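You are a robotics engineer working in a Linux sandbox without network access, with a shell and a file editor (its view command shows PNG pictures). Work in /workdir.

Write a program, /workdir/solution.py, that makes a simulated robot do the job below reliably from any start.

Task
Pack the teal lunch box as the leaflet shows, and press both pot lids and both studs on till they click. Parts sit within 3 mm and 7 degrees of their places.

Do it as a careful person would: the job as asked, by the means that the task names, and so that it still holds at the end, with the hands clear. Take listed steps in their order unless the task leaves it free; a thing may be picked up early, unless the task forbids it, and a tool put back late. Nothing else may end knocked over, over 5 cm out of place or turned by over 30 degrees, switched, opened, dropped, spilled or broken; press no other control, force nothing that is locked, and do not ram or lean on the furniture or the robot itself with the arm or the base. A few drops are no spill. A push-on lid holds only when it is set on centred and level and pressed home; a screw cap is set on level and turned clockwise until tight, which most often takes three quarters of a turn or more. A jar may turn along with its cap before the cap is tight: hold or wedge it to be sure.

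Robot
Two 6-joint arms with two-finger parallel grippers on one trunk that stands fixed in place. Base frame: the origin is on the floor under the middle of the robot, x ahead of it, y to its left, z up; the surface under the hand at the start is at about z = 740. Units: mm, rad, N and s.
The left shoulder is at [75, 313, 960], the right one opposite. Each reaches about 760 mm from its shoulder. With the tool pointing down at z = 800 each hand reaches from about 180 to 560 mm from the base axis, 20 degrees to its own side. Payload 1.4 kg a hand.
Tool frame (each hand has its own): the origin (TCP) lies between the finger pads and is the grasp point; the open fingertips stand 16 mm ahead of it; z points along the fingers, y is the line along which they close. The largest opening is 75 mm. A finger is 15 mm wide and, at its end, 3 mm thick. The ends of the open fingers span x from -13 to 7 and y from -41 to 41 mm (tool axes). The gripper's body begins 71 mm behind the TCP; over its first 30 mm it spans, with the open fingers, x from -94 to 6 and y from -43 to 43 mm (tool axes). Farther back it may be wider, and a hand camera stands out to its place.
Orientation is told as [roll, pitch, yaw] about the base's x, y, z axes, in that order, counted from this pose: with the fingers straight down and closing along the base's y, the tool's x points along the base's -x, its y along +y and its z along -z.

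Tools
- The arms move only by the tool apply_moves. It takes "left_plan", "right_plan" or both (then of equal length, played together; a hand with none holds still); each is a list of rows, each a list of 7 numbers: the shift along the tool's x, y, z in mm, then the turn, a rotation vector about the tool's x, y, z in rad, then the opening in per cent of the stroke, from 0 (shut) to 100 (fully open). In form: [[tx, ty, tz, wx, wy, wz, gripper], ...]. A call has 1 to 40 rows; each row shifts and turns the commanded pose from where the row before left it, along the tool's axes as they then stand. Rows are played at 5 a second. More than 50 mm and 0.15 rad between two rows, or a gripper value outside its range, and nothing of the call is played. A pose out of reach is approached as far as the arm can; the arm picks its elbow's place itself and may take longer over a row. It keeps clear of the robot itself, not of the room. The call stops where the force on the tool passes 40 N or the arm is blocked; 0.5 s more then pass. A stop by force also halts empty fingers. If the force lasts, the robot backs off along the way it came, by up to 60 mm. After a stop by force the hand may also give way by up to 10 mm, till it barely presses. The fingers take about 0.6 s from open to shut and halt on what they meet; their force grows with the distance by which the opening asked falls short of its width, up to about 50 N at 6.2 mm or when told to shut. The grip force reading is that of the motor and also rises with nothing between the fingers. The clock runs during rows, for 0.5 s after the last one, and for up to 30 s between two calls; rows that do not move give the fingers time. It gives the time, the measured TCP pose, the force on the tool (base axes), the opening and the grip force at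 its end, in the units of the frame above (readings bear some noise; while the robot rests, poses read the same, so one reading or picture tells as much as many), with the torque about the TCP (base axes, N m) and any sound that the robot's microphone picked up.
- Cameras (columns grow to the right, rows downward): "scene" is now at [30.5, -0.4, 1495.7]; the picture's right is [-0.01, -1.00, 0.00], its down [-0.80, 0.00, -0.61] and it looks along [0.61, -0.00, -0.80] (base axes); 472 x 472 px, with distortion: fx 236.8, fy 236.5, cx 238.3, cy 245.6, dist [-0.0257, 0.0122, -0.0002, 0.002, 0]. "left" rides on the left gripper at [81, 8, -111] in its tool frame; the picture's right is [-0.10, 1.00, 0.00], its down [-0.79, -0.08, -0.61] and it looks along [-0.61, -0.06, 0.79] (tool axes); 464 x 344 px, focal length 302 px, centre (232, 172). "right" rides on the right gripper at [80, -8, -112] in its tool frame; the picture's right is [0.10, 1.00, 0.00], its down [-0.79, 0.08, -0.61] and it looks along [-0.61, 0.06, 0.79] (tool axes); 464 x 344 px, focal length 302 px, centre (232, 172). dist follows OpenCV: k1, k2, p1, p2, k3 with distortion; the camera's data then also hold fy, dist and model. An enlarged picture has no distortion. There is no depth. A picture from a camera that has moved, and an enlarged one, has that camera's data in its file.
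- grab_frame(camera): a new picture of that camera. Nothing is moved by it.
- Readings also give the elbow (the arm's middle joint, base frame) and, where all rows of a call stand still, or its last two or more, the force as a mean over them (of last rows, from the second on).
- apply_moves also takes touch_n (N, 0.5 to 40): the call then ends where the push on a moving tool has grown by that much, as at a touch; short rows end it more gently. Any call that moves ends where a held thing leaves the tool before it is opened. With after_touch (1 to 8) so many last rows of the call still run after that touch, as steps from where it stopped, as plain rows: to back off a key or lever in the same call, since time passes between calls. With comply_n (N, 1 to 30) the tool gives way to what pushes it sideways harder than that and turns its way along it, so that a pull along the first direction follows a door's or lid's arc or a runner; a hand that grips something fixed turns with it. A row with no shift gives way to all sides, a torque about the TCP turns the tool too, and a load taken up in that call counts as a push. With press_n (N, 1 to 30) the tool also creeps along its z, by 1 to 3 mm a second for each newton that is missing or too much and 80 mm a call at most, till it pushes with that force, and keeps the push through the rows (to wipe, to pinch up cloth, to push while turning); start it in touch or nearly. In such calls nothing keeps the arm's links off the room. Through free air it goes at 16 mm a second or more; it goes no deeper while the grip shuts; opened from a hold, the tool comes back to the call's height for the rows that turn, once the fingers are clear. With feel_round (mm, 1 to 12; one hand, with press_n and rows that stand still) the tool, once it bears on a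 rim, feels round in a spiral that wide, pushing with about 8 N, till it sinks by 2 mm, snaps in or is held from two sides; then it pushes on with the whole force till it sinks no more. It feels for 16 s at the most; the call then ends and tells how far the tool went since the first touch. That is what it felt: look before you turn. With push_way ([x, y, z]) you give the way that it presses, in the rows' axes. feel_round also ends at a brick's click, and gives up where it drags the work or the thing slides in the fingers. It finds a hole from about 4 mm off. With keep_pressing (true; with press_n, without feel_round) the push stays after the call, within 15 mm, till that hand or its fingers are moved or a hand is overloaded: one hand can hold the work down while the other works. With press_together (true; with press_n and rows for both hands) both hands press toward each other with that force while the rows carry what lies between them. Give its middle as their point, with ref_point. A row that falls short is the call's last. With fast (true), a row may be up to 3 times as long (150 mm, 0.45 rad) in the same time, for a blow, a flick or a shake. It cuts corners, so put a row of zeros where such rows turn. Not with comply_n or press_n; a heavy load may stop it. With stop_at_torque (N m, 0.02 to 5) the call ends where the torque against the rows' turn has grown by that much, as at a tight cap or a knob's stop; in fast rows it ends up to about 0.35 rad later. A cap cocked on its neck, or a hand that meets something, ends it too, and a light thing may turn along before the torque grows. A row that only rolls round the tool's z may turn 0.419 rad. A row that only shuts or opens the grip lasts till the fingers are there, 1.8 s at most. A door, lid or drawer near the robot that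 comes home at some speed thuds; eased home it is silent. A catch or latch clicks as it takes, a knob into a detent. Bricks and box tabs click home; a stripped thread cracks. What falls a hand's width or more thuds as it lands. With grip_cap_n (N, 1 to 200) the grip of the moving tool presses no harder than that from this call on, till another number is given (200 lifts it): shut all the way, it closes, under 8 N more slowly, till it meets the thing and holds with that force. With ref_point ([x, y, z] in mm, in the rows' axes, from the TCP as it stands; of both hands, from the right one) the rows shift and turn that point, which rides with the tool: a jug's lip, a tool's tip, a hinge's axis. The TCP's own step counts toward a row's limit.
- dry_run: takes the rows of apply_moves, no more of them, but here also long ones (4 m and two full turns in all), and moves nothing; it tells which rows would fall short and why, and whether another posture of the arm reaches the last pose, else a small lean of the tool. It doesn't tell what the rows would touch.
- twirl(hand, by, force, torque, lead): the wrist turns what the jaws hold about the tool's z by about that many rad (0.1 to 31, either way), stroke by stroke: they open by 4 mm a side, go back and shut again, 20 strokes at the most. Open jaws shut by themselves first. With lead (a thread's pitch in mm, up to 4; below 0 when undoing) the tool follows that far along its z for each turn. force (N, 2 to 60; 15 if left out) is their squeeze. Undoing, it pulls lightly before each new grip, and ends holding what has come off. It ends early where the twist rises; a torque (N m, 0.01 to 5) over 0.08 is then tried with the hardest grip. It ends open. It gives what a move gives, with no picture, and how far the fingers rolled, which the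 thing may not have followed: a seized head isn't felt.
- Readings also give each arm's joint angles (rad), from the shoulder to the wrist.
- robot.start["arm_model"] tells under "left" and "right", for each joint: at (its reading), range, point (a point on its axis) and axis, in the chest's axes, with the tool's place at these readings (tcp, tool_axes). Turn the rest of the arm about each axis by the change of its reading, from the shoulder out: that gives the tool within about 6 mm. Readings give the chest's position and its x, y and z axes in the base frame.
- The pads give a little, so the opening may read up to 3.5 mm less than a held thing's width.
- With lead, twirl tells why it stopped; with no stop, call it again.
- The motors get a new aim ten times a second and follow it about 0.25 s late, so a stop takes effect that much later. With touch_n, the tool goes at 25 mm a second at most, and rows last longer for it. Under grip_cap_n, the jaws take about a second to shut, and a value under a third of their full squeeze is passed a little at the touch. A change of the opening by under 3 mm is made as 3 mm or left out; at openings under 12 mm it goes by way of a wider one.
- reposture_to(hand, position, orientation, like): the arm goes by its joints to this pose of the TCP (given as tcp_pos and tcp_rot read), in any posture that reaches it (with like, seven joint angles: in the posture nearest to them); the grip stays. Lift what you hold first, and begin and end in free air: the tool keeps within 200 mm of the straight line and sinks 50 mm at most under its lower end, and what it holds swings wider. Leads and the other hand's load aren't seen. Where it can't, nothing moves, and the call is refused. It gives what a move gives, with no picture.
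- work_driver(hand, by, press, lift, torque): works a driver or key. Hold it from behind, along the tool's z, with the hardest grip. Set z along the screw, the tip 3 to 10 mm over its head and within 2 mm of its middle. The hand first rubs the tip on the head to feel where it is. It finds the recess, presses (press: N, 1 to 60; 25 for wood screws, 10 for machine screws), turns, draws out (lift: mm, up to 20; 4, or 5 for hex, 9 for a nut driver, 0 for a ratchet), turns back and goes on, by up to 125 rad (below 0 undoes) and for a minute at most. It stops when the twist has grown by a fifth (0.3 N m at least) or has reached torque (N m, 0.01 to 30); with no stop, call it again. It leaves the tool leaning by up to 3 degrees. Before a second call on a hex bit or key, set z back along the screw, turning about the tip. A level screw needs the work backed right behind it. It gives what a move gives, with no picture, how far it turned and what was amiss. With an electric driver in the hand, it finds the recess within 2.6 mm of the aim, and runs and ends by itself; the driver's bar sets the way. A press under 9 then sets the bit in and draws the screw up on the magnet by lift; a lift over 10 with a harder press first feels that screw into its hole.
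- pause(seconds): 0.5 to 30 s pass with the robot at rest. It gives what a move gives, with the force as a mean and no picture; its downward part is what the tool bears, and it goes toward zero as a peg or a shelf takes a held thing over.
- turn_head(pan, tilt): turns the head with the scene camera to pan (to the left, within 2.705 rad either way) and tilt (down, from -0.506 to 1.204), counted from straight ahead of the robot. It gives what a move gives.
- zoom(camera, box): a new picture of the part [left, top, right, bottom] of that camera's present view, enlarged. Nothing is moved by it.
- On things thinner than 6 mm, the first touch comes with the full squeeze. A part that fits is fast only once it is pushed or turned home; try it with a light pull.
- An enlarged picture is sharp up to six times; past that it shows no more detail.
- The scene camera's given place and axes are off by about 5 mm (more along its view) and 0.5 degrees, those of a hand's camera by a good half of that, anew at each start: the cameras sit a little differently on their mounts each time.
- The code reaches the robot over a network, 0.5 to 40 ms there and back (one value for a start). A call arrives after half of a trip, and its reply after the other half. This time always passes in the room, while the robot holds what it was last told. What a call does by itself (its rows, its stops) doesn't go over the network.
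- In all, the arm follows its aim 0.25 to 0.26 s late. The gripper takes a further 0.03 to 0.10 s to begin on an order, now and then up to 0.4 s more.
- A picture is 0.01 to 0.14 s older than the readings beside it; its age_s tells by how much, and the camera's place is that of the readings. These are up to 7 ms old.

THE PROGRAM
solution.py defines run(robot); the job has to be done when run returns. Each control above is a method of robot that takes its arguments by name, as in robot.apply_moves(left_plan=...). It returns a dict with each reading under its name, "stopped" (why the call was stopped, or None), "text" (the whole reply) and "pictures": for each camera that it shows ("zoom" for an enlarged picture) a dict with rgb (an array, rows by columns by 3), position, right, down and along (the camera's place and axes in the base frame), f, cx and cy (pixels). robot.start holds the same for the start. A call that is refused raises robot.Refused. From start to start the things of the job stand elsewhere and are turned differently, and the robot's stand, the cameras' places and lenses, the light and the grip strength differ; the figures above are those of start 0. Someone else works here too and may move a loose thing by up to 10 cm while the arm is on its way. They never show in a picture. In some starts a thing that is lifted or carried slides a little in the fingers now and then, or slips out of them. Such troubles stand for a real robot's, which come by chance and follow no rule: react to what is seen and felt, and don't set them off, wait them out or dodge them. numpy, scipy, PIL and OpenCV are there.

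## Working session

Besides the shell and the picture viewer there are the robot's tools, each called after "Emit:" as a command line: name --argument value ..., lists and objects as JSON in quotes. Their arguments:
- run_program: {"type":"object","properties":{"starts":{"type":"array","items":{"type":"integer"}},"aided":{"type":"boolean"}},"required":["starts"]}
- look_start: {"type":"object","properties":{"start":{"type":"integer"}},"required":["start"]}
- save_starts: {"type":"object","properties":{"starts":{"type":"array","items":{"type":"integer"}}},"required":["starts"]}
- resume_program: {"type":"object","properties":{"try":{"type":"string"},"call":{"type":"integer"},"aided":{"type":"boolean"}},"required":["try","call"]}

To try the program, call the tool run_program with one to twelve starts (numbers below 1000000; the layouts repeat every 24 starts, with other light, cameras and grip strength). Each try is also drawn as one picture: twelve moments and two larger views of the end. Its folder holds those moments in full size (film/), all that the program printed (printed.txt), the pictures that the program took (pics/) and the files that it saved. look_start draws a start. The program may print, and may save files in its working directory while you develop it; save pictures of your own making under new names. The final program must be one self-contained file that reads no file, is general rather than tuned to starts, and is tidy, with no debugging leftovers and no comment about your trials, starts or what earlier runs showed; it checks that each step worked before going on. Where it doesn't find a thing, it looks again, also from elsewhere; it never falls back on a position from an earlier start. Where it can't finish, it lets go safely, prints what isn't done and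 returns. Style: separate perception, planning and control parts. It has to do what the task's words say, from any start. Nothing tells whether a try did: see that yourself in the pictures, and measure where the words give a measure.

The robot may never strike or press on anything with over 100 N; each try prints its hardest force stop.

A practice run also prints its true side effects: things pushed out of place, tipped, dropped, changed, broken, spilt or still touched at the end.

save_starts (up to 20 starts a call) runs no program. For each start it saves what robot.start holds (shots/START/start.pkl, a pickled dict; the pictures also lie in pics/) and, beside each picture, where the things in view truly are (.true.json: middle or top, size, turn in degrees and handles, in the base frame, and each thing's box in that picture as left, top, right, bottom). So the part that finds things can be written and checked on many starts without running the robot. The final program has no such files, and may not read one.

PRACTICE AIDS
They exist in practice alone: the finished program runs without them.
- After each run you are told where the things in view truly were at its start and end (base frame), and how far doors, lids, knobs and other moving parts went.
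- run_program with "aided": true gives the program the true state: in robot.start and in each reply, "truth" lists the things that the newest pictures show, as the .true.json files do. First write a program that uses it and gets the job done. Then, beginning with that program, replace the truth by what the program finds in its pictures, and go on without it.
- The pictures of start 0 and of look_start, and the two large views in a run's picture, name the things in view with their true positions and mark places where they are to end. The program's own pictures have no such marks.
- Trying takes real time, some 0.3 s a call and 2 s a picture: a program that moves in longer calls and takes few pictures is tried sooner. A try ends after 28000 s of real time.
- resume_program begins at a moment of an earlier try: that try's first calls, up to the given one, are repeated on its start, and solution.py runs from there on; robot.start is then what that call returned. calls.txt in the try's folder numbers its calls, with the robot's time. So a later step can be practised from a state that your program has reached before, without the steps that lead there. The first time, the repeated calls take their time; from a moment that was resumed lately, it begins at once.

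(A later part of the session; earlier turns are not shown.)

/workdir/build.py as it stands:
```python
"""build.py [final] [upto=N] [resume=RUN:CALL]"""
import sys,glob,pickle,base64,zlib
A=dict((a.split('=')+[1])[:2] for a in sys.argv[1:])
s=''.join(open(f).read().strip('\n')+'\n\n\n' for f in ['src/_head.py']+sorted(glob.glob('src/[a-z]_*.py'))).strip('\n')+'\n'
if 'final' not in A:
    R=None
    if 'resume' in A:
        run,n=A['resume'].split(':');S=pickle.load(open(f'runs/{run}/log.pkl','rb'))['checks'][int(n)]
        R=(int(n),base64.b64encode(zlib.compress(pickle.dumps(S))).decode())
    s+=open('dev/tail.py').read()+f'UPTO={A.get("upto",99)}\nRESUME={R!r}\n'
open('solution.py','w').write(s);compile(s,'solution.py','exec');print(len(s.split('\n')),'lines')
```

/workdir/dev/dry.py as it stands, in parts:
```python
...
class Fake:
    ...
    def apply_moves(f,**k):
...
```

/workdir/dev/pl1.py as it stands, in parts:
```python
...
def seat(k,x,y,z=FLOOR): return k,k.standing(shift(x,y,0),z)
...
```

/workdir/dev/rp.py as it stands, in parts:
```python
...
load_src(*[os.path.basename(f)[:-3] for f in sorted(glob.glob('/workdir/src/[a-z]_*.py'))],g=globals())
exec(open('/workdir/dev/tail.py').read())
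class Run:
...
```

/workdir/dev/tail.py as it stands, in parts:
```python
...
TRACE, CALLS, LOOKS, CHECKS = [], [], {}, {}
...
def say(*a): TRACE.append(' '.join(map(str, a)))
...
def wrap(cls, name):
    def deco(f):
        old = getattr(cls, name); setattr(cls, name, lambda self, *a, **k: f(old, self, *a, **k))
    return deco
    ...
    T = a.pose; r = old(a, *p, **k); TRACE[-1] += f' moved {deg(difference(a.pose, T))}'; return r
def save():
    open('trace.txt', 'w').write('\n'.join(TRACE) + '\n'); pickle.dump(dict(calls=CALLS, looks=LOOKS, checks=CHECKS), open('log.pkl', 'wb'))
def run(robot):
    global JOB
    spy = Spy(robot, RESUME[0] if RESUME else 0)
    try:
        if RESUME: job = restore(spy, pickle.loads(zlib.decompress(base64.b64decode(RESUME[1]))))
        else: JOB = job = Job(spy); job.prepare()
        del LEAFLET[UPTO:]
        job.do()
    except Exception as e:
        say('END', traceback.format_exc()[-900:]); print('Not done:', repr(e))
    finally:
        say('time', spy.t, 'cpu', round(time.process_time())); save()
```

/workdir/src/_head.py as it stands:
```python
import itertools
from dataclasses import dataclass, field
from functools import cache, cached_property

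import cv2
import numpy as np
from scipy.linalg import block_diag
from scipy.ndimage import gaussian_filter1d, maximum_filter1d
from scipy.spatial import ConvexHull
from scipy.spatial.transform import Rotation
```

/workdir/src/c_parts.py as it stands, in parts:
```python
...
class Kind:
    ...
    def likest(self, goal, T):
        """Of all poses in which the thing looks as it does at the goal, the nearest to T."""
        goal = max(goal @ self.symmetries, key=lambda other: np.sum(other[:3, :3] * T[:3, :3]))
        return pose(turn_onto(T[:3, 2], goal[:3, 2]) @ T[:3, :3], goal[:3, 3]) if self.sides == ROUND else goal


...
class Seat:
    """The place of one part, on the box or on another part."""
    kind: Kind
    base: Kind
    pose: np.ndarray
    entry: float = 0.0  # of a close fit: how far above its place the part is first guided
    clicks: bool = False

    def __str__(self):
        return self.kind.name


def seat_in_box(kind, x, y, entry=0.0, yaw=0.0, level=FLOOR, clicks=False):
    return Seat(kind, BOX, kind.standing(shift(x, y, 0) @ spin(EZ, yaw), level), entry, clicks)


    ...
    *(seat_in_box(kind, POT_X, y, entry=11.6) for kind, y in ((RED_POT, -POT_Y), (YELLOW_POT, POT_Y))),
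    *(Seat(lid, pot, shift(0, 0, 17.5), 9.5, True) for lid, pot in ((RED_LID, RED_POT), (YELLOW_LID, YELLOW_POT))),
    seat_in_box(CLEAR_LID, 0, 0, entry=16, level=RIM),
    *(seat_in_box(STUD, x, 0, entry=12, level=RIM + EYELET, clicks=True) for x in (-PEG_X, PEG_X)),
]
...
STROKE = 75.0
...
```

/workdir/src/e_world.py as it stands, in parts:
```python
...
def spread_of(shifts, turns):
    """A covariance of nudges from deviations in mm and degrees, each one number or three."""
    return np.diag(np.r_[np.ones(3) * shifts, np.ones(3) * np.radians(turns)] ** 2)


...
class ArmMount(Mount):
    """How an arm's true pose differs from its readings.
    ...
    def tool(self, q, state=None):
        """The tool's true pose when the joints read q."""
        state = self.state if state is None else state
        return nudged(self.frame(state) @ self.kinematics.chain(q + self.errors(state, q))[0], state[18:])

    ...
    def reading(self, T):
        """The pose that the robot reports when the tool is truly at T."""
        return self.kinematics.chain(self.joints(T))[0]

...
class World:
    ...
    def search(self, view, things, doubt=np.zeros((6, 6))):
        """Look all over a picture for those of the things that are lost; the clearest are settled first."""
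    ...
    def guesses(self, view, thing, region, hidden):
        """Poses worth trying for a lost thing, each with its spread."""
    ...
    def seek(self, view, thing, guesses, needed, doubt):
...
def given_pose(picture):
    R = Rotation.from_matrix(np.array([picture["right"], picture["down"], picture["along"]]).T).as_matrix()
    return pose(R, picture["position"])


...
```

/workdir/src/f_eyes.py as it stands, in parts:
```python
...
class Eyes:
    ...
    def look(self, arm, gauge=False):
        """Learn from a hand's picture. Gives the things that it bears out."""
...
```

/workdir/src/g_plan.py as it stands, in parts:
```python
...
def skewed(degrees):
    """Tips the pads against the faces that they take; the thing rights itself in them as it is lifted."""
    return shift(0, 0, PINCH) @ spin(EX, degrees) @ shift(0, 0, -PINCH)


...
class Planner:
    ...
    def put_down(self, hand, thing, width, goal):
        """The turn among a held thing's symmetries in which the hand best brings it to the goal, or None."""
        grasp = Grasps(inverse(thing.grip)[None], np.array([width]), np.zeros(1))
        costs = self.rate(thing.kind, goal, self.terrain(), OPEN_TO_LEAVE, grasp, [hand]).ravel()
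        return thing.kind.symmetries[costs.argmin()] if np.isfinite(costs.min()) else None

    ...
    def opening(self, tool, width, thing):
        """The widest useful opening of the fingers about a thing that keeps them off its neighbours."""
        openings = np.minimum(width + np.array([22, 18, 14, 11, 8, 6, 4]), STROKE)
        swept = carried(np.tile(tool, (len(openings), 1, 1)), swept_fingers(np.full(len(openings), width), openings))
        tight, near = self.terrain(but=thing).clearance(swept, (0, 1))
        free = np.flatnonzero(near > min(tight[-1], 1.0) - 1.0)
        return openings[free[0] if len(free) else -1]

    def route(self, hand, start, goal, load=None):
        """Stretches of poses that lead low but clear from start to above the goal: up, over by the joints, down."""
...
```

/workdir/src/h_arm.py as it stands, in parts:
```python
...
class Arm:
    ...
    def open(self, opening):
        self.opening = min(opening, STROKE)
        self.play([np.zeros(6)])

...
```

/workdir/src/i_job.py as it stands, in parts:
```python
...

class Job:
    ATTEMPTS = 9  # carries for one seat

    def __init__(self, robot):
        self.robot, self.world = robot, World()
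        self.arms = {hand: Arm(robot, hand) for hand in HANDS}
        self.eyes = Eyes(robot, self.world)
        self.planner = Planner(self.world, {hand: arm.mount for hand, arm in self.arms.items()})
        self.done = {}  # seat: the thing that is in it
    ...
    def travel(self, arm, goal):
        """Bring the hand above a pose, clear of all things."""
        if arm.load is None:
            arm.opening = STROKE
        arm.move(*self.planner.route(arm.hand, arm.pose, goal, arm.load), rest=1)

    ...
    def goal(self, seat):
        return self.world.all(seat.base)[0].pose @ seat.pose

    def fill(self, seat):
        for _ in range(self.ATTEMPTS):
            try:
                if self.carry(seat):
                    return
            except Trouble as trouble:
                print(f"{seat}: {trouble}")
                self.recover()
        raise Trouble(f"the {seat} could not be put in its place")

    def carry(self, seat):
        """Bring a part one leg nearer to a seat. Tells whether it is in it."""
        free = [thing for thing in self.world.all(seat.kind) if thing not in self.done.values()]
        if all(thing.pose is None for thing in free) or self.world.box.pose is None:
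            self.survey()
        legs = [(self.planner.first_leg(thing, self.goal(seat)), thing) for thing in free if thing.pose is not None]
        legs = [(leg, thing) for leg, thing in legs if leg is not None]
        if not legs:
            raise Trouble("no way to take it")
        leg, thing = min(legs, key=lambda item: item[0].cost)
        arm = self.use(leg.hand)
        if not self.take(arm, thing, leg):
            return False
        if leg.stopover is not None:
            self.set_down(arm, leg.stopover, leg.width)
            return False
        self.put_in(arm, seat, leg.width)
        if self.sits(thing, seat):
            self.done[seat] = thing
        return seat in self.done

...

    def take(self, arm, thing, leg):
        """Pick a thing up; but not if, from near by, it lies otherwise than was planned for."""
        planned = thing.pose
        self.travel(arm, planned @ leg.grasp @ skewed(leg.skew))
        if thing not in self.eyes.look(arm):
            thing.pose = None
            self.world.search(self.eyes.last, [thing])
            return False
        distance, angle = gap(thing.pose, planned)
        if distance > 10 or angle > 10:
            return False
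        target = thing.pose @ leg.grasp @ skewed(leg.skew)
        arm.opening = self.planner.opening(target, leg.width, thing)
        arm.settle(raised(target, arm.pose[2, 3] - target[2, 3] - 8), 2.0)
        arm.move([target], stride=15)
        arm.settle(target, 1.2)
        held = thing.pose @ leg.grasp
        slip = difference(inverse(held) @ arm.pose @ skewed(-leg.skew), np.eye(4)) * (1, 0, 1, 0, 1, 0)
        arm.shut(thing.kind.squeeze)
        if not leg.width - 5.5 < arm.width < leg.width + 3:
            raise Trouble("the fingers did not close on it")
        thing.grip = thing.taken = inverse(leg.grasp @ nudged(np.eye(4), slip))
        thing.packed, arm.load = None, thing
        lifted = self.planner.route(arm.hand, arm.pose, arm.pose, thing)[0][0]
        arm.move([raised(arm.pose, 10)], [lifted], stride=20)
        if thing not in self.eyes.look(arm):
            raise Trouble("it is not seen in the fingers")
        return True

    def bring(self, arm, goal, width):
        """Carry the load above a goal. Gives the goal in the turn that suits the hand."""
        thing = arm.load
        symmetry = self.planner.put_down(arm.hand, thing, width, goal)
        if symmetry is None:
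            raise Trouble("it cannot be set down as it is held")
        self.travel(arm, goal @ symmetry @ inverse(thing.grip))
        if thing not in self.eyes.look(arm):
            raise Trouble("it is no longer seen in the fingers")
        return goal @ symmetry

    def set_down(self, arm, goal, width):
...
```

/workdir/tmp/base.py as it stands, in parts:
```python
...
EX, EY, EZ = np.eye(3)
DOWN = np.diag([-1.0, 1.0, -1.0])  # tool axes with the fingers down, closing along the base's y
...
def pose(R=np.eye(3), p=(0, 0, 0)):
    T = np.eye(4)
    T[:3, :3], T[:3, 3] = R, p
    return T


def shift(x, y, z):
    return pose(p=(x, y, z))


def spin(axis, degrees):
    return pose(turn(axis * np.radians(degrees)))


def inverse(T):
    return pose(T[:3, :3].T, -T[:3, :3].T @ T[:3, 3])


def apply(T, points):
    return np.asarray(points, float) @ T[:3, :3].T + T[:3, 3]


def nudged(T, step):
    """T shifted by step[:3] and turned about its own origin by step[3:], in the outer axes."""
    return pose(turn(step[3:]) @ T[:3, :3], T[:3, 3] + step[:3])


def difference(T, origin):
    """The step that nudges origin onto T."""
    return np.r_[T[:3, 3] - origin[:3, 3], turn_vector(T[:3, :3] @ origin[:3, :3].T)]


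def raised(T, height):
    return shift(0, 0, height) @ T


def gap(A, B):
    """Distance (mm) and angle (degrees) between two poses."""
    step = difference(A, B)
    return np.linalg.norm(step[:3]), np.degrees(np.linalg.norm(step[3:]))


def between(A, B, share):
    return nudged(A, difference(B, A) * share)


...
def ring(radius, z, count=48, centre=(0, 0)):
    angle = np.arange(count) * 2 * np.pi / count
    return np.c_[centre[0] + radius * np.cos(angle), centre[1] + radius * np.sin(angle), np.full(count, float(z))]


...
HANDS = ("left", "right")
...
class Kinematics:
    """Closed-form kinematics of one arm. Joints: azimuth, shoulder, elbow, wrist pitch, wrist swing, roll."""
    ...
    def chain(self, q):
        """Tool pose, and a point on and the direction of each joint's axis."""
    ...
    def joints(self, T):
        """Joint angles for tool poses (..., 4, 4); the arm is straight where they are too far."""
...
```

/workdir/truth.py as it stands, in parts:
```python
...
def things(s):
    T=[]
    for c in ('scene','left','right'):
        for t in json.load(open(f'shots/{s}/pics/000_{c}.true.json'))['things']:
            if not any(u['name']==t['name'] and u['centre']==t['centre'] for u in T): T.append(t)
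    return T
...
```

```bash
cd /workdir && cat > dev/ex12.py <<'E'
import pickle,sys,numpy as np
exec(open('src/_head.py').read()+open('tmp/base.py').read())
import matplotlib
E
python3 dev/ex12.py 2>&1 | tail -1; cat > dev/ex12.py <<'E'
import pickle,sys,numpy as np
exec(open('src/_head.py').read()+open('tmp/base.py').read())
L=pickle.load(open(sys.argv[1],'rb'))
def rd(r,h): return pose(Rotation.from_euler('xyz',r[h+'_tcp_rot']).as_matrix()@DOWN,r[h+'_tcp_pos'])
def jq(c,h): q=np.delete(c[h+'_joint angles'],2);return np.array([-q[0],q[1],q[2],q[3],np.pi/2-q[4],-q[5]])
f=lambda a:' '.join('%.0f'%x for x in a)
for h in HANDS:
    K=Kinematics(h);C=np.array([K.joints(c[h]) for _,c,_ in L])*1e3;Q=np.array([jq(r,h) for _,_,r in L])*1e3;T=np.array([K.joints(rd(r,h)) for _,_,r in L])*1e3;tags=np.array([t for t,_,_ in L])
    print(h,'tcp-q',(T-Q).mean(0).round(1),(T-Q).std(0).round(1),'start',L[0][2][h+'_joint angles'])
    for j in range(6):
        i=np.flatnonzero(tags==f'j{j}');i=np.r_[i[0]-1,i]
        print(j,'cmd',f(C[i,j]-C[i[0],j]));print('  q  ',f(Q[i,j]-C[i[0],j]),' | others moved',np.ptp(Q[i],axis=0).round())
    for tag in ('down','still','up','diag'):
        i=np.flatnonzero(tags==tag);print(tag)
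        for j in (1,2,3): print('  lag',j,f(Q[i,j]-C[i,j]))
        d=np.array([K.chain(Q[k]/1e3)[0][:3,3]-L[k][1][h][:3,3] for k in i]);print('  dx',d[:,0].round(1));print('  dz',d[:,2].round(1))
E
python3 dev/ex12.py runs/012_start0/exp.pkl
```

```text
ModuleNotFoundError: No module named 'matplotlib'
left tcp-q [ 0.2 -0.3  0.3 -0.2  0.5  0.2] [0.7 1.4 2.3 1.5 0.9 1. ] start [-0.738, 0.068, 0.0, 1.721, 1.346, 1.578, -0.733]
0 cmd 0 2 4 6 8 10 12 14 12 10 8 6 4 2 -0 -2 -4 -2 -0 -0
  q   2 4 6 7 9 9 11 14 14 11 9 7 6 6 2 0 -1 -1 2 2  | others moved [15. 14. 33. 15.  2.  4.]
1 cmd 0 2 4 6 8 10 12 14 12 10 8 6 4 2 0 -2 -4 -2 0 0
  q   -2 -2 -3 -3 -3 7 9 9 14 17 14 16 16 7 4 4 4 4 4 2  | others moved [ 4. 20. 39. 23.  2.  0.]
2 cmd 0 2 4 6 8 10 12 14 12 10 8 6 4 2 0 -2 -4 -2 0 0
  q   0 10 19 16 16 26 26 33 30 30 16 5 -2 -2 -10 -10 -5 7 -5 -5  | others moved [ 3. 15. 43. 20.  0.  0.]
3 cmd 0 4 8 12 16 20 24 28 24 20 16 12 8 4 0 -4 -8 -4 0 0
  q   1 -0 3 3 14 10 12 28 26 12 17 19 19 7 7 7 -2 -2 1 1  | others moved [ 2. 17. 35. 30.  2.  0.]
4 cmd 0 4 8 12 16 20 24 28 24 20 16 12 8 4 0 -4 -8 -4 0 0
  q   2 2 2 9 14 14 19 23 23 23 16 16 12 9 9 4 -0 -0 -0 -0  | others moved [ 3.  4. 14.  6. 23.  2.]
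5 cmd 0 4 8 12 16 20 24 28 24 20 16 12 8 4 0 -4 -8 -4 0 0
  q   2 2 2 6 11 14 20 23 23 21 21 18 13 13 2 2 -1 -1 -1 -1  | others moved [ 3. 12. 33. 15.  0. 24.]
down
  lag 1 7 3 2 1 4 3 -0 1 3 2 2 2 2 2
  lag 2 -14 -4 5 3 -3 -4 6 1 -4 -3 -7 -4 -5 -4
  lag 3 10 7 1 1 3 3 -2 3 8 4 5 7 4 4
  dx [ 0.2 -0.9 -1.3 -1.  -0.2  0.1 -0.7 -1.  -1.1 -0.4  0.2 -0.6  0.  -0.2]
  dz [ 0.6 -0.1 -1.7 -0.9 -0.9 -0.3 -1.3 -0.4 -0.3 -0.1  0.6  0.4  0.2  0. ]
still
  lag 1 2 2 2
  lag 2 -4 -4 -4
  lag 3 4 4 4
  dx [-0.2 -0.2 -0.2]
  dz [0. 0. 0.]
up
  lag 1 0 3 1 2 1 3 2 3
  lag 2 6 1 5 -1 1 -6 2 -1
  lag 3 -4 -5 -9 -7 -6 -3 -4 -4
  dx [-0.5  0.9  0.6  1.7  1.1  1.7  0.5  1. ]
  dz [-1.6 -1.6 -2.1 -0.9 -1.1 -0.  -1.3 -1.3]
diag
  lag 1 6 10 12 6 2 2 4 6 -1 -4 -1 -7
  lag 2 -7 -14 -14 -5 -8 -7 -1 -1 8 4 -2 4
  lag 3 5 10 9 4 4 5 3 2 -2 1 4 -0
  dx [ 0.3  0.4  0.4 -0.2  0.6  0.3 -0.6 -0.5 -1.5 -1.2 -0.4 -0.5]
  dz [-0.8 -0.6 -1.6 -1.2  1.   0.7 -1.1 -2.  -1.5  0.9  1.1  1.8]
right tcp-q [ 5.3020e+02 -0.0000e+00  2.0000e-01 -4.0000e-01  4.7000e+00  1.9207e+03] [85.1  1.3  2.2  1.6  8.9 29.6] start [0.789, 0.34, 0.0, 1.4, 1.396, 1.573, 0.787]
0 cmd 0 2 4 6 8 10 12 14 12 10 8 6 4 2 0 -2 -4 -2 0 0
  q   -526 -527 -527 -529 -533 -534 -534 -536 -534 -533 -531 -533 -529 -527 -524 -522 -519 -520 -522 -522  | others moved [17. 14. 30. 19.  5. 10.]
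1 cmd 0 2 4 6 8 10 12 14 12 10 8 6 4 2 0 -2 -4 -2 0 0
  q   2 -2 -0 -0 4 4 4 7 9 9 5 5 5 4 -0 -2 -2 -5 -5 -5  | others moved [ 4. 14. 17. 11.  0.  2.]
2 cmd 0 2 4 6 8 10 12 14 12 10 8 6 4 2 0 -2 -4 -2 0 0
  q   11 24 24 20 18 25 29 27 10 13 10 10 1 -6 -4 -4 8 1 1 1  | others moved [ 4. 10. 35. 15.  0.  2.]
3 cmd 0 4 8 12 16 20 24 28 24 20 16 12 8 4 0 -4 -8 -4 0 0
  q   1 3 10 5 12 12 12 13 13 -2 5 5 8 1 7 3 -2 -2 -2 -2  | others moved [ 4. 18. 42. 15.  2.  2.]
4 cmd 0 4 8 12 16 20 24 28 24 20 16 12 8 4 0 -4 -8 -4 0 0
  q   -2 -2 -9 -9 -9 -17 -17 -24 -24 -24 -17 -17 -12 -7 -7 -3 2 2 -0 -0  | others moved [ 6. 16. 35. 14. 26.  0.]
5 cmd 0 4 8 12 16 20 24 28 24 20 16 12 8 4 0 -4 -8 -4 0 0
  q   -1920 -1920 -1925 -1929 -1929 -1934 -1939 -1943 -1943 -1943 -1937 -1937 -1934 -1929 -1923 -1920 -1920 -1920 -1922 -1922  | others moved [ 4.  7. 27. 14.  0. 23.]
down
  lag 1 -0 2 -1 -3 -1 -4 -3 -2 -1 -5 -2 -2 -1 -1
  lag 2 1 0 10 12 9 11 11 8 4 12 12 11 6 3
  lag 3 3 1 -3 -4 -4 -4 -5 -3 -1 -4 -3 -4 -3 1
  dx [-0.4 -0.1 -1.2 -1.1 -0.5 -1.2 -0.7 -0.6 -0.1 -1.2 -1.4 -1.1 -0.7 -0.6]
  dz [-0.  -0.8 -1.7 -1.7 -1.5 -0.9 -1.4 -1.2 -0.5 -0.7 -1.8 -1.9 -1.  -0.2]
still
  lag 1 -1 -1 -1
  lag 2 3 3 3
  lag 3 1 1 1
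  dx [-0.6 -0.6 -0.6]
  dz [-0.2 -0.2 -0.2]
up
  lag 1 -1 -2 -4 -5 -6 -9 -10 -9
  lag 2 6 10 12 10 18 19 18 11
  lag 3 -7 -11 -10 -11 -13 -12 -12 -11
  dx [ 0.3  0.8  0.3  1.2 -0.1 -0.3 -0.3  0.9]
  dz [-1.1 -1.8 -1.2 -0.5 -1.9 -1.  -0.2  1. ]
diag
  lag 1 -3 -1 -1 -6 -9 -12 -7 -7 -7 -13 -10 -14
  lag 2 11 6 6 12 11 8 12 16 14 14 9 11
  lag 3 -5 1 0 0 -1 2 -2 -3 -1 1 -0 -2
  dx [-0.8 -0.9 -1.2 -2.1 -1.8 -1.5 -1.8 -2.3 -2.  -2.3 -1.2 -1.2]
  dz [-1.3 -0.8 -0.8  0.   1.5  3.1  0.1 -0.5 -0.   2.4  2.3  3.3]
```

```bash
cd /workdir && cat > dev/ex12b.py <<'E'
import pickle,sys,numpy as np
exec(open('src/_head.py').read()+open('tmp/base.py').read())
L=pickle.load(open(sys.argv[1],'rb'))
def rd(r,h): return pose(Rotation.from_euler('xyz',r[h+'_tcp_rot']).as_matrix()@DOWN,r[h+'_tcp_pos'])
f=lambda a:' '.join('%.1f'%x for x in a)
print(L[5][2]['text'][:900])
for h in HANDS:
    D=np.array([difference(rd(r,h),c[h]) for _,c,r in L]);tags=np.array([t for t,_,_ in L]);D[:,3:]*=1e3
    i=np.flatnonzero([t[0]=='j' for t in tags]);print(h,'mean',D[i].mean(0).round(1),'sd',D[i].std(0).round(2),'lag1 corr',[np.corrcoef(D[i[1:],k],D[i[:-1],k])[0,1].round(2) for k in range(6)])
    for t in ('j0','j5'):
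        i=np.flatnonzero(tags==t)
        for k in range(3): print(' ',t,'xyz'[k],f(D[i,k]))
    print(' raw',[L[k][2][h+'_joint angles'] for k in i[:3]])
    A=np.array([r[h+'_joint angles'] for _,_,r in L[2:]])
    for j in (0,1,3,4,5,6): print(' levels',j,np.unique((A[:,j]*1e3).round()).astype(int)[:16])
E
python3 dev/ex12b.py runs/012_start0/exp.pkl
```

```text
time: 6.6
left_tcp_pos: [482.0, 253.7, 930.9]
left_tcp_rot: [-0.002, -0.002, -0.344]
left_ft_force: [-5.4, 0.1, -2.0]
left_ft_torque: [-0.03, -0.05, -0.05]
left_gripper_width: 75.0
left_grasp_force: 0.1
left_joint angles: [0.131, 0.845, 0.0, 0.824, 1.471, 1.567, -0.213]
left_elbow: [275.0, 272.1, 1134.9]
right_tcp_pos: [480.0, -147.2, 931.5]
right_tcp_rot: [-0.002, -0.005, -0.693]
right_ft_force: [-5.5, -2.1, -0.9]
right_ft_torque: [-0.01, -0.03, 0.01]
right_gripper_width: 75.0
right_grasp_force: 0.1
right_joint angles: [0.271, 0.866, 0.0, 0.782, 1.492, 1.576, 0.963]
right_elbow: [272.9, -240.9, 1131.0]
left joints allow a turn about the tool's z of: [1.92, -2.269]
right joints allow a turn about the tool's z of: [1.047, -0.175]
chest position: [0.1, 0.1, 959.9]
chest axes: [[1.0, 0.0, 0.0], [0.0, 1.0, 0.0], [0.0, 0.0, 1.0]]
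head pan, tilt: [-0.005, 0.92]
left mean [ 0.   0.3 -0.3 -1.9  0.9 -1.3] sd [0.74 0.5  0.89 2.21 2.95 2.62] lag1 corr [np.float64(0.6), np.float64(0.69), np.float64(0.45), np.float64(0.83), np.float64(0.62), np.float64(0.76)]
  j0 x 1.0 1.2 1.0 1.6 0.6 0.6 0.6 0.8 -0.5 -1.0 -1.7 -1.6 -1.5 -1.1 -0.7 0.1 -0.2 -0.2 -0.2
  j0 y 0.7 0.6 0.3 0.3 -0.7 -0.6 0.2 0.9 0.1 0.5 0.2 0.4 1.3 0.9 1.2 1.2 0.2 0.4 0.4
  j0 z 0.1 0.0 0.2 0.9 0.0 0.0 0.1 0.1 -1.0 -1.7 -1.4 -1.5 -1.5 -0.8 -1.4 -0.3 -0.5 -0.7 -0.7
  j5 x -0.3 1.1 0.2 -0.0 0.8 -0.3 1.0 1.1 -0.1 -0.0 1.1 -0.2 -0.2 1.0 -0.3 -1.4 -1.1 0.5 0.5
  j5 y -0.3 -0.5 -0.5 0.1 -0.0 0.6 0.1 0.3 0.4 0.5 1.0 0.9 0.9 0.1 -0.0 0.5 0.5 0.5 0.5
  j5 z 0.4 1.2 -0.2 -0.8 0.0 -1.0 0.9 1.0 -2.2 -2.1 0.8 -1.0 -1.0 1.1 -0.6 -0.5 -1.7 0.5 0.5
 raw [[0.14, 0.838, 0.0, 0.838, 1.468, 1.571, -0.211], [0.14, 0.841, 0.0, 0.827, 1.47, 1.571, -0.211], [0.14, 0.838, 0.0, 0.841, 1.463, 1.571, -0.215]]
 levels 0 [126 129 131 133 134 136 138 140 141]
 levels 1 [808 810 819 820 822 824 826 827 829 831 833 834 836 838 840 841]
 levels 3 [824 826 827 829 831 833 834 836 838 840 841 843 845 846 848 850]
 levels 4 [1265 1276 1281 1285 1304 1321 1339 1346 1353 1354 1358 1365 1367 1368
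 1372 1377]
 levels 5 [1548 1552 1555 1557 1559 1562 1567 1569 1571]
 levels 6 [-232 -230 -229 -227 -223 -222 -220 -215 -213 -211 -208]
right mean [-0.5 -0.8  0.2 -1.4  0.4 -0.4] sd [0.93 0.5  1.05 2.22 3.86 2.36] lag1 corr [np.float64(0.46), np.float64(0.58), np.float64(0.3), np.float64(0.67), np.float64(0.52), np.float64(0.8)]
  j0 x 0.6 0.9 1.0 1.2 -0.4 -0.2 -0.5 1.0 1.4 0.4 0.0 -0.5 -0.6 -0.2 -0.3 -0.4 -0.6 -0.2 -0.2
  j0 y -0.1 -0.9 -0.9 -0.6 -0.8 -0.8 -0.7 -0.7 -0.2 -0.4 0.7 0.0 0.2 -0.8 -0.8 -1.0 -1.0 -0.9 -0.9
  j0 z 0.6 0.6 0.5 1.5 0.2 0.0 0.0 1.2 0.9 0.7 0.7 -0.5 -0.7 -0.1 0.7 0.4 0.4 0.3 0.3
  j5 x -1.2 -0.4 -0.2 -1.2 0.2 -0.6 -0.7 -0.7 -0.6 -0.3 0.3 -0.8 0.5 -0.1 -0.9 -0.9 -1.0 -0.7 -0.9
  j5 y -1.6 -1.6 -0.7 -1.4 -1.2 -0.8 -1.1 -1.0 -1.0 -0.7 -0.5 -0.4 -0.2 -1.0 -0.8 -0.6 -0.8 -0.8 -0.8
  j5 z -1.5 1.0 0.3 -1.1 2.2 0.7 0.3 0.3 0.2 0.6 1.2 0.1 1.9 0.6 -0.4 -0.5 -0.5 -0.7 -0.7
 raw [[0.26, 0.857, 0.0, 0.812, 1.478, 1.571, 0.96], [0.258, 0.857, 0.0, 0.801, 1.484, 1.571, 0.965], [0.26, 0.859, 0.0, 0.799, 1.482, 1.571, 0.969]]
 levels 0 [257 258 260 262 264 265 267 269 271 272 274]
 levels 1 [822 827 829 831 833 834 836 841 843 845 848 850 852 853 855 857]
 levels 3 [782 784 785 787 789 791 792 794 796 798 799 801 803 805 806 808]
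 levels 4 [1279 1288 1297 1302 1316 1333 1353 1358 1360 1361 1365 1367 1372 1374
 1375 1381]
 levels 5 [1569 1571 1573 1574 1576 1578 1580 1583 1588 1595]
 levels 6 [958 960 962 963 965 969 974 977 979 983]
```

```bash
cd /workdir
cat > src/h_arm.py <<'E'


# ----------------------------------------------------------------------------------------------
# Control: one arm
# ----------------------------------------------------------------------------------------------

class Trouble(Exception):
    """A step went otherwise than planned."""


class Arm:
    """Moves one tool to true poses."""

    STILL = np.zeros(6)

    def __init__(self, robot, hand):
        self.robot, self.hand, self.load, self.opening = robot, hand, None, STROKE
        self.note(robot.start)
        self.aim, self.doubt = self.reading, 1.0  # the commanded pose, and its variance over that of the arm's lag
        self.given_eye = inverse(self.reading) @ given_pose(robot.start["pictures"][hand])
        self.mount = ArmMount(hand, self.given_eye)
        side = 1 if hand == "left" else -1
        self.park = shift(190, 520 * side, 1020) @ spin(EZ, 35 * side) @ pose(DOWN)

    def note(self, reply):
        R = Rotation.from_euler("xyz", reply[self.hand + "_tcp_rot"]).as_matrix()
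        self.reading, self.width = pose(R @ DOWN, reply[self.hand + "_tcp_pos"]), reply[self.hand + "_gripper_width"]

    @property
    def pose(self):
        return self.mount.tool(self.mount.kinematics.joints(self.reading))

    @property
    def gape(self):
        """How far the fingers are apart; the pads give a little on what they hold."""
        return self.width + (self.load is not None)

    def play(self, steps, free=False, **options):
        """Run steps of the tool at the present opening. In free air, the readings tell where the aim lies."""
        for first in range(0, len(steps), 40):
            rows = [[*map(float, step), float(100 * self.opening / STROKE)] for step in steps[first:first + 40]]
            try:
                reply = self.robot.apply_moves(**{self.hand + "_plan": rows}, **options)
            except self.robot.Refused as refusal:
                raise Trouble(f"a move was refused: {refusal}") from refusal
            self.note(reply)
            for row in rows:
                self.aim = self.aim @ nudged(np.eye(4), np.array(row[:6]))
            if reply["stopped"] or "press_n" in options or gap(self.aim, self.reading)[0] > 15:
                self.aim, self.doubt = self.reading, 9.0
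            elif free:
                gain = self.doubt / (self.doubt + 1)
                self.aim, self.doubt = between(self.aim, self.reading, gain), gain + 0.15
            if reply["stopped"] and not options:
                raise Trouble(f"the {self.hand} arm was stopped: {reply['stopped']}")
            if "out of reach" in reply["text"]:
                self.aim, self.doubt = self.reading, 9.0
                raise Trouble(f"the {self.hand} arm does not reach there")
        return reply

    def move(self, *stretches, stride=45.0, rest=0, free=True):
        """Pass through stretches of poses, each in even rows of at most stride mm."""
        path = [self.aim]
        for stretch in stretches:
            poses = path[-1:] + [self.mount.reading(T) for T in stretch]
            lengths = [max(gap(A, B)[0] / stride, gap(A, B)[1] / 7.5) + 1e-6 for A, B in itertools.pairwise(poses)]
            run = np.r_[0, np.cumsum(lengths)]
            if run[-1] > 0.05 or stretch is stretches[-1]:
                marks = np.linspace(0, run[-1], 1 + int(np.ceil(run[-1])))[1:]
                for index in np.interp(marks, run, np.arange(len(poses))):
                    before = min(int(index), len(poses) - 2)
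                    path.append(between(poses[before], poses[before + 1], index - before))
        steps = [difference(inverse(A) @ B, np.eye(4)) for A, B in itertools.pairwise(path)]
        return self.play(steps + [self.STILL] * rest, free)

    def lowest(self, T):
        """The points of the load, or else of the pads, that are lowest with the tool at T."""
        if self.load is None:
            return np.array([(x, y * self.gape, PINCH) for x in (-10, 10) for y in (-0.5, 0.5)])
        points = apply(self.load.grip, self.load.kind.corners)
        heights = apply(T, points)[:, 2]
        return points[heights < heights.min() + 4]

    def miss(self, T):
        """How far the lowest points are from where T has them; height counts half."""
        points = self.lowest(T)
        return np.linalg.norm((apply(self.pose, points) - apply(T, points)) * (1, 1, 0.5), axis=1).max()

    def height(self, T):
        """How far the lowest points are above where T has them."""
        points = self.lowest(T)
        return np.mean(apply(self.pose, points)[:, 2] - apply(T, points)[:, 2])

    def settle(self, T, tolerance, stride=25.0):
        """Go straight to a pose, and correct until the readings are within the tolerance."""
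        for _ in range(4):
            if self.miss(T) < tolerance:
                break
            self.move([T], stride=stride)

    def rub(self, T, radius):
        """Bear on what stops the tool above T, and go round in a small level circle."""
        self.move([shift(*point) @ T for point in np.roll(ring(radius, 0, 9), 2, axis=0)] + [T],
                  stride=0.8 * radius, free=False)

    def insert(self, T, entry):
        """Lower a close-fitting load to T, rubbing it about where it lands on an edge. Tells whether it is down."""
        radii = [1.5, 2.5, 3.5]
        while (height := self.height(T)) > 2.0:
            level = max(height - (6 if height > entry - 8 else 12), -2.0)
            self.move([raised(T, level)], stride=(height - level) / 2.9, free=False)
            if self.height(T) > max(level, 0) + 3:
                if not radii:
                    return False
                self.rub(raised(T, self.height(T) - 4), radii.pop(0))
            elif level < 0:
                break
        return True

    def open(self, opening):
        self.opening = min(opening, STROKE)
        self.play([self.STILL])

    def shut(self, squeeze):
        self.opening = 0.0
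        self.play([self.STILL], grip_cap_n=squeeze)
        self.play([self.STILL])

    def press(self, force, **options):
        """Bear straight down with a force. Tells whether something clicked."""
        way = [float(x) for x in -self.pose[2, :3]]
        reply = self.play([self.STILL] * 8, press_n=force, push_way=way, **options)
        return "click" in reply["text"].lower()
E
python3 - <<'E'
s=open('/workdir/src/i_job.py').read()
old=s[s.index('    def take(self'):s.index('def run(robot)')]
new='''    def take(self, arm, thing, leg):
        """Pick a thing up; but not if, from near by, it lies otherwise than was planned for."""
        planned = thing.pose
        self.travel(arm, planned @ leg.grasp @ skewed(leg.skew))
        if thing not in self.eyes.look(arm):
            self.find(arm, thing, [(planned, LYING_LEVEL)])
            return False
        distance, angle = gap(thing.pose, planned)
        if distance > 10 or angle > 10:
            return False
        target = thing.pose @ leg.grasp @ skewed(leg.skew)
        arm.opening = self.planner.opening(target, leg.width, thing)
        arm.settle(raised(target, arm.height(target) - 8), 2.0)
        arm.move([target], stride=12)
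        arm.settle(target, 1.5)
        slip = difference(inverse(thing.pose @ leg.grasp) @ arm.pose @ skewed(-leg.skew), np.eye(4))
        arm.shut(min(thing.kind.squeeze, 10.0) if leg.skew else thing.kind.squeeze)
        if not leg.width - 5.5 < arm.width < leg.width + 3 + 0.5 * abs(leg.skew):
            raise Trouble("the fingers did not close on it")
        thing.grip = thing.taken = inverse(leg.grasp @ nudged(np.eye(4), slip * (1, 0, 1, 0, 1, 0)))
        thing.packed, arm.load = None, thing
        lifted = self.planner.route(arm.hand, arm.pose, arm.pose, thing)[0][0]
        arm.move([raised(arm.pose, 10)], [lifted], stride=20)
        if leg.skew:
            arm.shut(thing.kind.squeeze)
        if thing not in self.eyes.look(arm):
            raise Trouble("it is not seen in the fingers")
        return True

    def find(self, arm, thing, guesses):
        """Look for a thing that the last picture did not bear out: in that picture, then from farther off."""
        spot = guesses[0][0][:3, 3]
        for distance in (None, 260):
            thing.pose = thing.packed = None
            if distance:
                viewpoint = self.planner.viewpoint(arm.hand, spot, distance)
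                if viewpoint is None:
                    return
                self.travel(arm, viewpoint)
                self.eyes.look(arm)
            self.world.seek(self.eyes.last, thing, guesses, 0.55, JOGGED)
            self.world.search(self.eyes.last, [thing])
            if thing.pose is not None:
                return

    def bring(self, arm, goal, width):
        """Carry the load above a goal. Gives the goal in the turn that suits the hand."""
        thing = arm.load
        symmetry = self.planner.put_down(arm.hand, thing, width, goal)
        if symmetry is None:
            raise Trouble("it cannot be set down as it is held")
        self.travel(arm, goal @ symmetry @ inverse(thing.grip))
        if thing not in self.eyes.look(arm):
            raise Trouble("it is no longer seen in the fingers")
        return goal @ symmetry

    def set_down(self, arm, goal, width):
        target = self.bring(arm, goal, width) @ inverse(arm.load.grip)
        arm.settle(raised(target, 8), 2.0)
        arm.move([raised(target, 0.5)], stride=4, free=False)
        self.let_go(arm, width)

    def put_in(self, arm, seat, width):
        thing, turned = arm.load, self.bring(arm, self.goal(seat), width)

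        def target(height=0.0):
            return raised(thing.kind.likest(self.goal(seat), turned) @ inverse(thing.grip), height)

        arm.settle(target(arm.height(target()) - 6), 2.0)
        above = seat.entry + 5 if seat.entry else 36
        for _ in range(4):
            arm.move([target(above)], stride=12)
            self.eyes.look(arm)
            arm.settle(target(above), 1.5)
            if not seat.entry:
                arm.move([target(1.0)], stride=8, free=False)
                break
            if arm.insert(target(seat.snap), seat.entry - seat.snap):
                break
        if seat.snap:
            arm.press(25)
        self.let_go(arm, width, seat)

    def let_go(self, arm, width, seat=None):
        """Open the fingers, rise, and see how the thing lies."""
        thing = arm.load
        left_at = arm.pose @ thing.grip
        thing.pose, thing.spread = left_at, spread_of(2, 3)
        arm.open(self.planner.opening(arm.pose, width, thing))
        thing.grip = arm.load = None
        lifted = self.planner.route(arm.hand, arm.pose, arm.pose)[0][0]
        arm.move([lifted], stride=15)
        arm.open(STROKE)
        if thing not in self.eyes.look(arm):
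            places = [left_at] if seat is None else [thing.kind.likest(self.goal(seat), left_at), left_at]
            self.find(arm, thing, [(T, LYING_ANYHOW) for T in places])
        if seat is not None and thing.pose is not None:
            thing.packed = inverse(self.world.box.pose) @ thing.pose

    def recover(self):
        """Get both hands empty and clear of all things."""
        for arm in self.arms.values():
            if arm.load is not None:
                arm.load.pose = arm.load.grip = None
                arm.load = None
            if not arm.opening:
                arm.open(arm.width + 10)
            arm.move([self.planner.route(arm.hand, arm.pose, arm.pose)[0][0]], stride=15)


'''
s=s.replace(old,new).replace('''        if not legs:
            raise Trouble("no way to take it")''','''        if not legs:
            raise Hopeless(f"there is no way to take the {seat}")''').replace('''class Job:''','''class Hopeless(Exception):
    """The job cannot be finished."""


class Job:''').replace('''        raise Trouble(f"the {seat} could not be put in its place")''','''        raise Hopeless(f"the {seat} could not be put in its place")''').replace('''    except Trouble as trouble:
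        print(f"Not done''','''    except (Trouble, Hopeless) as trouble:
        print(f"Not done''')
open('/workdir/src/i_job.py','w').write(s)
s=open('/workdir/src/c_parts.py').read()
s=s.replace("    clicks: bool = False\n","    snap: float = 0.0  # of a push fit: how far above its place it begins to bear\n").replace("clicks=False","snap=0.0").replace("entry, clicks)","entry, snap)").replace("9.5, True)","9.5, 3.0)").replace("clicks=True","snap=4.0")
open('/workdir/src/c_parts.py','w').write(s)
s=open('/workdir/dev/tail.py').read()
s=s.replace('''def save():''','''@wrap(Arm, 'insert')
def _(old, a, T, entry):
    n = len(CALLS); say('   insert'); a.watch = T; r = old(a, T, entry); a.watch = None; TRACE[-1] += f' -> {r}'; return r
@wrap(Arm, 'rub')
def _(old, a, T, radius): TRACE[-1] += f' RUB{radius}'; return old(a, T, radius)
@wrap(Arm, 'move')
def _(old, a, *p, **k):
    r = old(a, *p, **k); T = getattr(a, 'watch', None)
    if T is not None:
        P = a.lowest(T).mean(0); d = apply(a.pose, P) - apply(T, P)
        TRACE[-1] += ' [%.0f>%.1f (%.1f %.1f) F%.0f]' % (a.height(T) + (a.aim - a.reading)[2, 3], a.height(T), d[0], d[1], r[a.hand + '_ft_force'][2])
    return r
def save():''')
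open('/workdir/dev/tail.py','w').write(s)
E
python3 build.py
```

```text
1930 lines
```

Emit:
run_program --starts '[0,1]' --aided true

```text
start 0: the program ran to its end; ended at 132 s after 122 calls; force stops 0; side effects: none; picture: runs/013_start0/film.png
truly, at the start (base frame, mm): teal lunch box middle [513.0, 111.0, 765.0], turned -93.0 degrees; ice pack middle [618.0, 487.0, 775.0], turned -90.0 degrees; divider middle [546.0, 315.0, 775.0], turned -90.0 degrees; divider middle [581.0, 315.0, 775.0], turned -90.0 degrees; divider middle [616.0, 315.0, 775.0], turned -90.0 degrees; ham sandwich middle [531.0, 603.0, 769.0], turned 77.0 degrees; ham sandwich middle [368.0, 158.0, 763.0], turned -69.0 degrees; cheese block middle [685.0, 529.0, 762.0], turned 81.0 degrees; flapjack middle [458.0, 307.0, 771.0], turned -90.0 degrees; cucumber chunk middle [341.0, 349.0, 762.0], turned 36.0 degrees; red pot middle [542.0, 475.0, 771.0], turned -90.0 degrees; yellow pot middle [542.0, 393.0, 771.0], turned -90.0 degrees; clear lunch box lid middle [566.0, -203.0, 778.0], turned -90.0 degrees; red pot lid middle [452.0, -88.0, 756.0], turned -90.0 degrees; yellow pot lid middle [323.0, 53.0, 746.0], turned -1.0 degrees; press stud middle [373.0, -265.0, 750.0], turned -69.0 degrees
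truly, at the end (base frame, mm): teal lunch box middle [513.0, 111.0, 765.0], turned -93.0 degrees; ice pack middle [596.0, 487.0, 766.0], turned -90.0 degrees; divider middle [517.0, 186.0, 769.0], turned -93.0 degrees; divider middle [536.0, 101.0, 769.0], turned -94.0 degrees; divider middle [488.0, 104.0, 769.0], turned -93.0 degrees; ham sandwich middle [531.0, 603.0, 769.0], turned 77.0 degrees; ham sandwich middle [368.0, 158.0, 763.0], turned -69.0 degrees; cheese block middle [685.0, 529.0, 762.0], turned 81.0 degrees; flapjack middle [458.0, 307.0, 771.0], turned -90.0 degrees; cucumber chunk middle [341.0, 349.0, 762.0], turned 36.0 degrees; red pot middle [542.0, 475.0, 771.0], turned -90.0 degrees; yellow pot middle [542.0, 393.0, 771.0], turned -90.0 degrees; clear lunch box lid middle [566.0, -203.0, 778.0], turned -90.0 degrees; red pot lid middle [452.0, -88.0, 756.0], turned -90.0 degrees; yellow pot lid middle [323.0, 53.0, 746.0], turned -1.0 degrees; press stud middle [373.0, -265.0, 750.0], turned -69.0 degrees
ice pack: the left arm was stopped: stopped in row 3 (left hand): the held thing left the tool; the commanded pose is now the measured one
Not done: Hopeless('there is no way to take the ice pack')

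start 1: the program ran to its end; ended at 283 s after 233 calls; force stops 0; side effects: none; picture: runs/013_start1/film.png
truly, at the start (base frame, mm): teal lunch box middle [515.0, 12.0, 765.0], turned -90.0 degrees; ice pack middle [573.0, 510.0, 765.0], turned 177.0 degrees; divider middle [552.0, 207.0, 775.0], turned -91.0 degrees; divider middle [587.0, 206.0, 775.0], turned -91.0 degrees; divider middle [622.0, 206.0, 775.0], turned -91.0 degrees; ham sandwich middle [281.0, 267.0, 763.0], turned 76.0 degrees; ham sandwich middle [301.0, 401.0, 763.0], turned 162.0 degrees; cheese block middle [484.0, 377.0, 772.0], turned 55.0 degrees; flapjack middle [463.0, 200.0, 771.0], turned -91.0 degrees; cucumber chunk middle [359.0, 166.0, 762.0], turned -130.0 degrees; red pot middle [568.0, 366.0, 771.0], turned -128.0 degrees; yellow pot middle [549.0, 285.0, 771.0], turned -91.0 degrees; clear lunch box lid middle [566.0, -303.0, 778.0], turned -90.0 degrees; red pot lid middle [452.0, -188.0, 756.0], turned -90.0 degrees; yellow pot lid middle [311.0, 50.0, 746.0], turned 41.0 degrees; press stud middle [308.0, -371.0, 750.0], turned -134.0 degrees
truly, at the end (base frame, mm): teal lunch box middle [516.0, 10.0, 765.0], turned -90.0 degrees; ice pack middle [573.0, 510.0, 765.0], turned 177.0 degrees; divider middle [549.0, 86.0, 745.0], turned -179.0 degrees; divider middle [517.0, 85.0, 769.0], turned -90.0 degrees; divider middle [540.0, 0.0, 769.0], turned -90.0 degrees; ham sandwich middle [281.0, 267.0, 763.0], turned 76.0 degrees; ham sandwich middle [301.0, 401.0, 763.0], turned 162.0 degrees; flapjack middle [463.0, 200.0, 771.0], turned -91.0 degrees; cucumber chunk middle [359.0, 166.0, 762.0], turned -130.0 degrees; clear lunch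 box lid middle [566.0, -303.0, 778.0], turned -90.0 degrees; red pot lid middle [452.0, -188.0, 756.0], turned -90.0 degrees; yellow pot lid middle [311.0, 50.0, 746.0], turned 41.0 degrees; press stud middle [308.0, -371.0, 750.0], turned -134.0 degrees; press stud middle [301.0, -309.0, 750.0], turned -95.0 degrees; leaflet middle [820.0, 40.0, 873.0], turned -85.0 degrees; lid board middle [530.0, -303.0, 745.0], turned -90.0 degrees
Not done: Hopeless('there is no way to take the divider')
```

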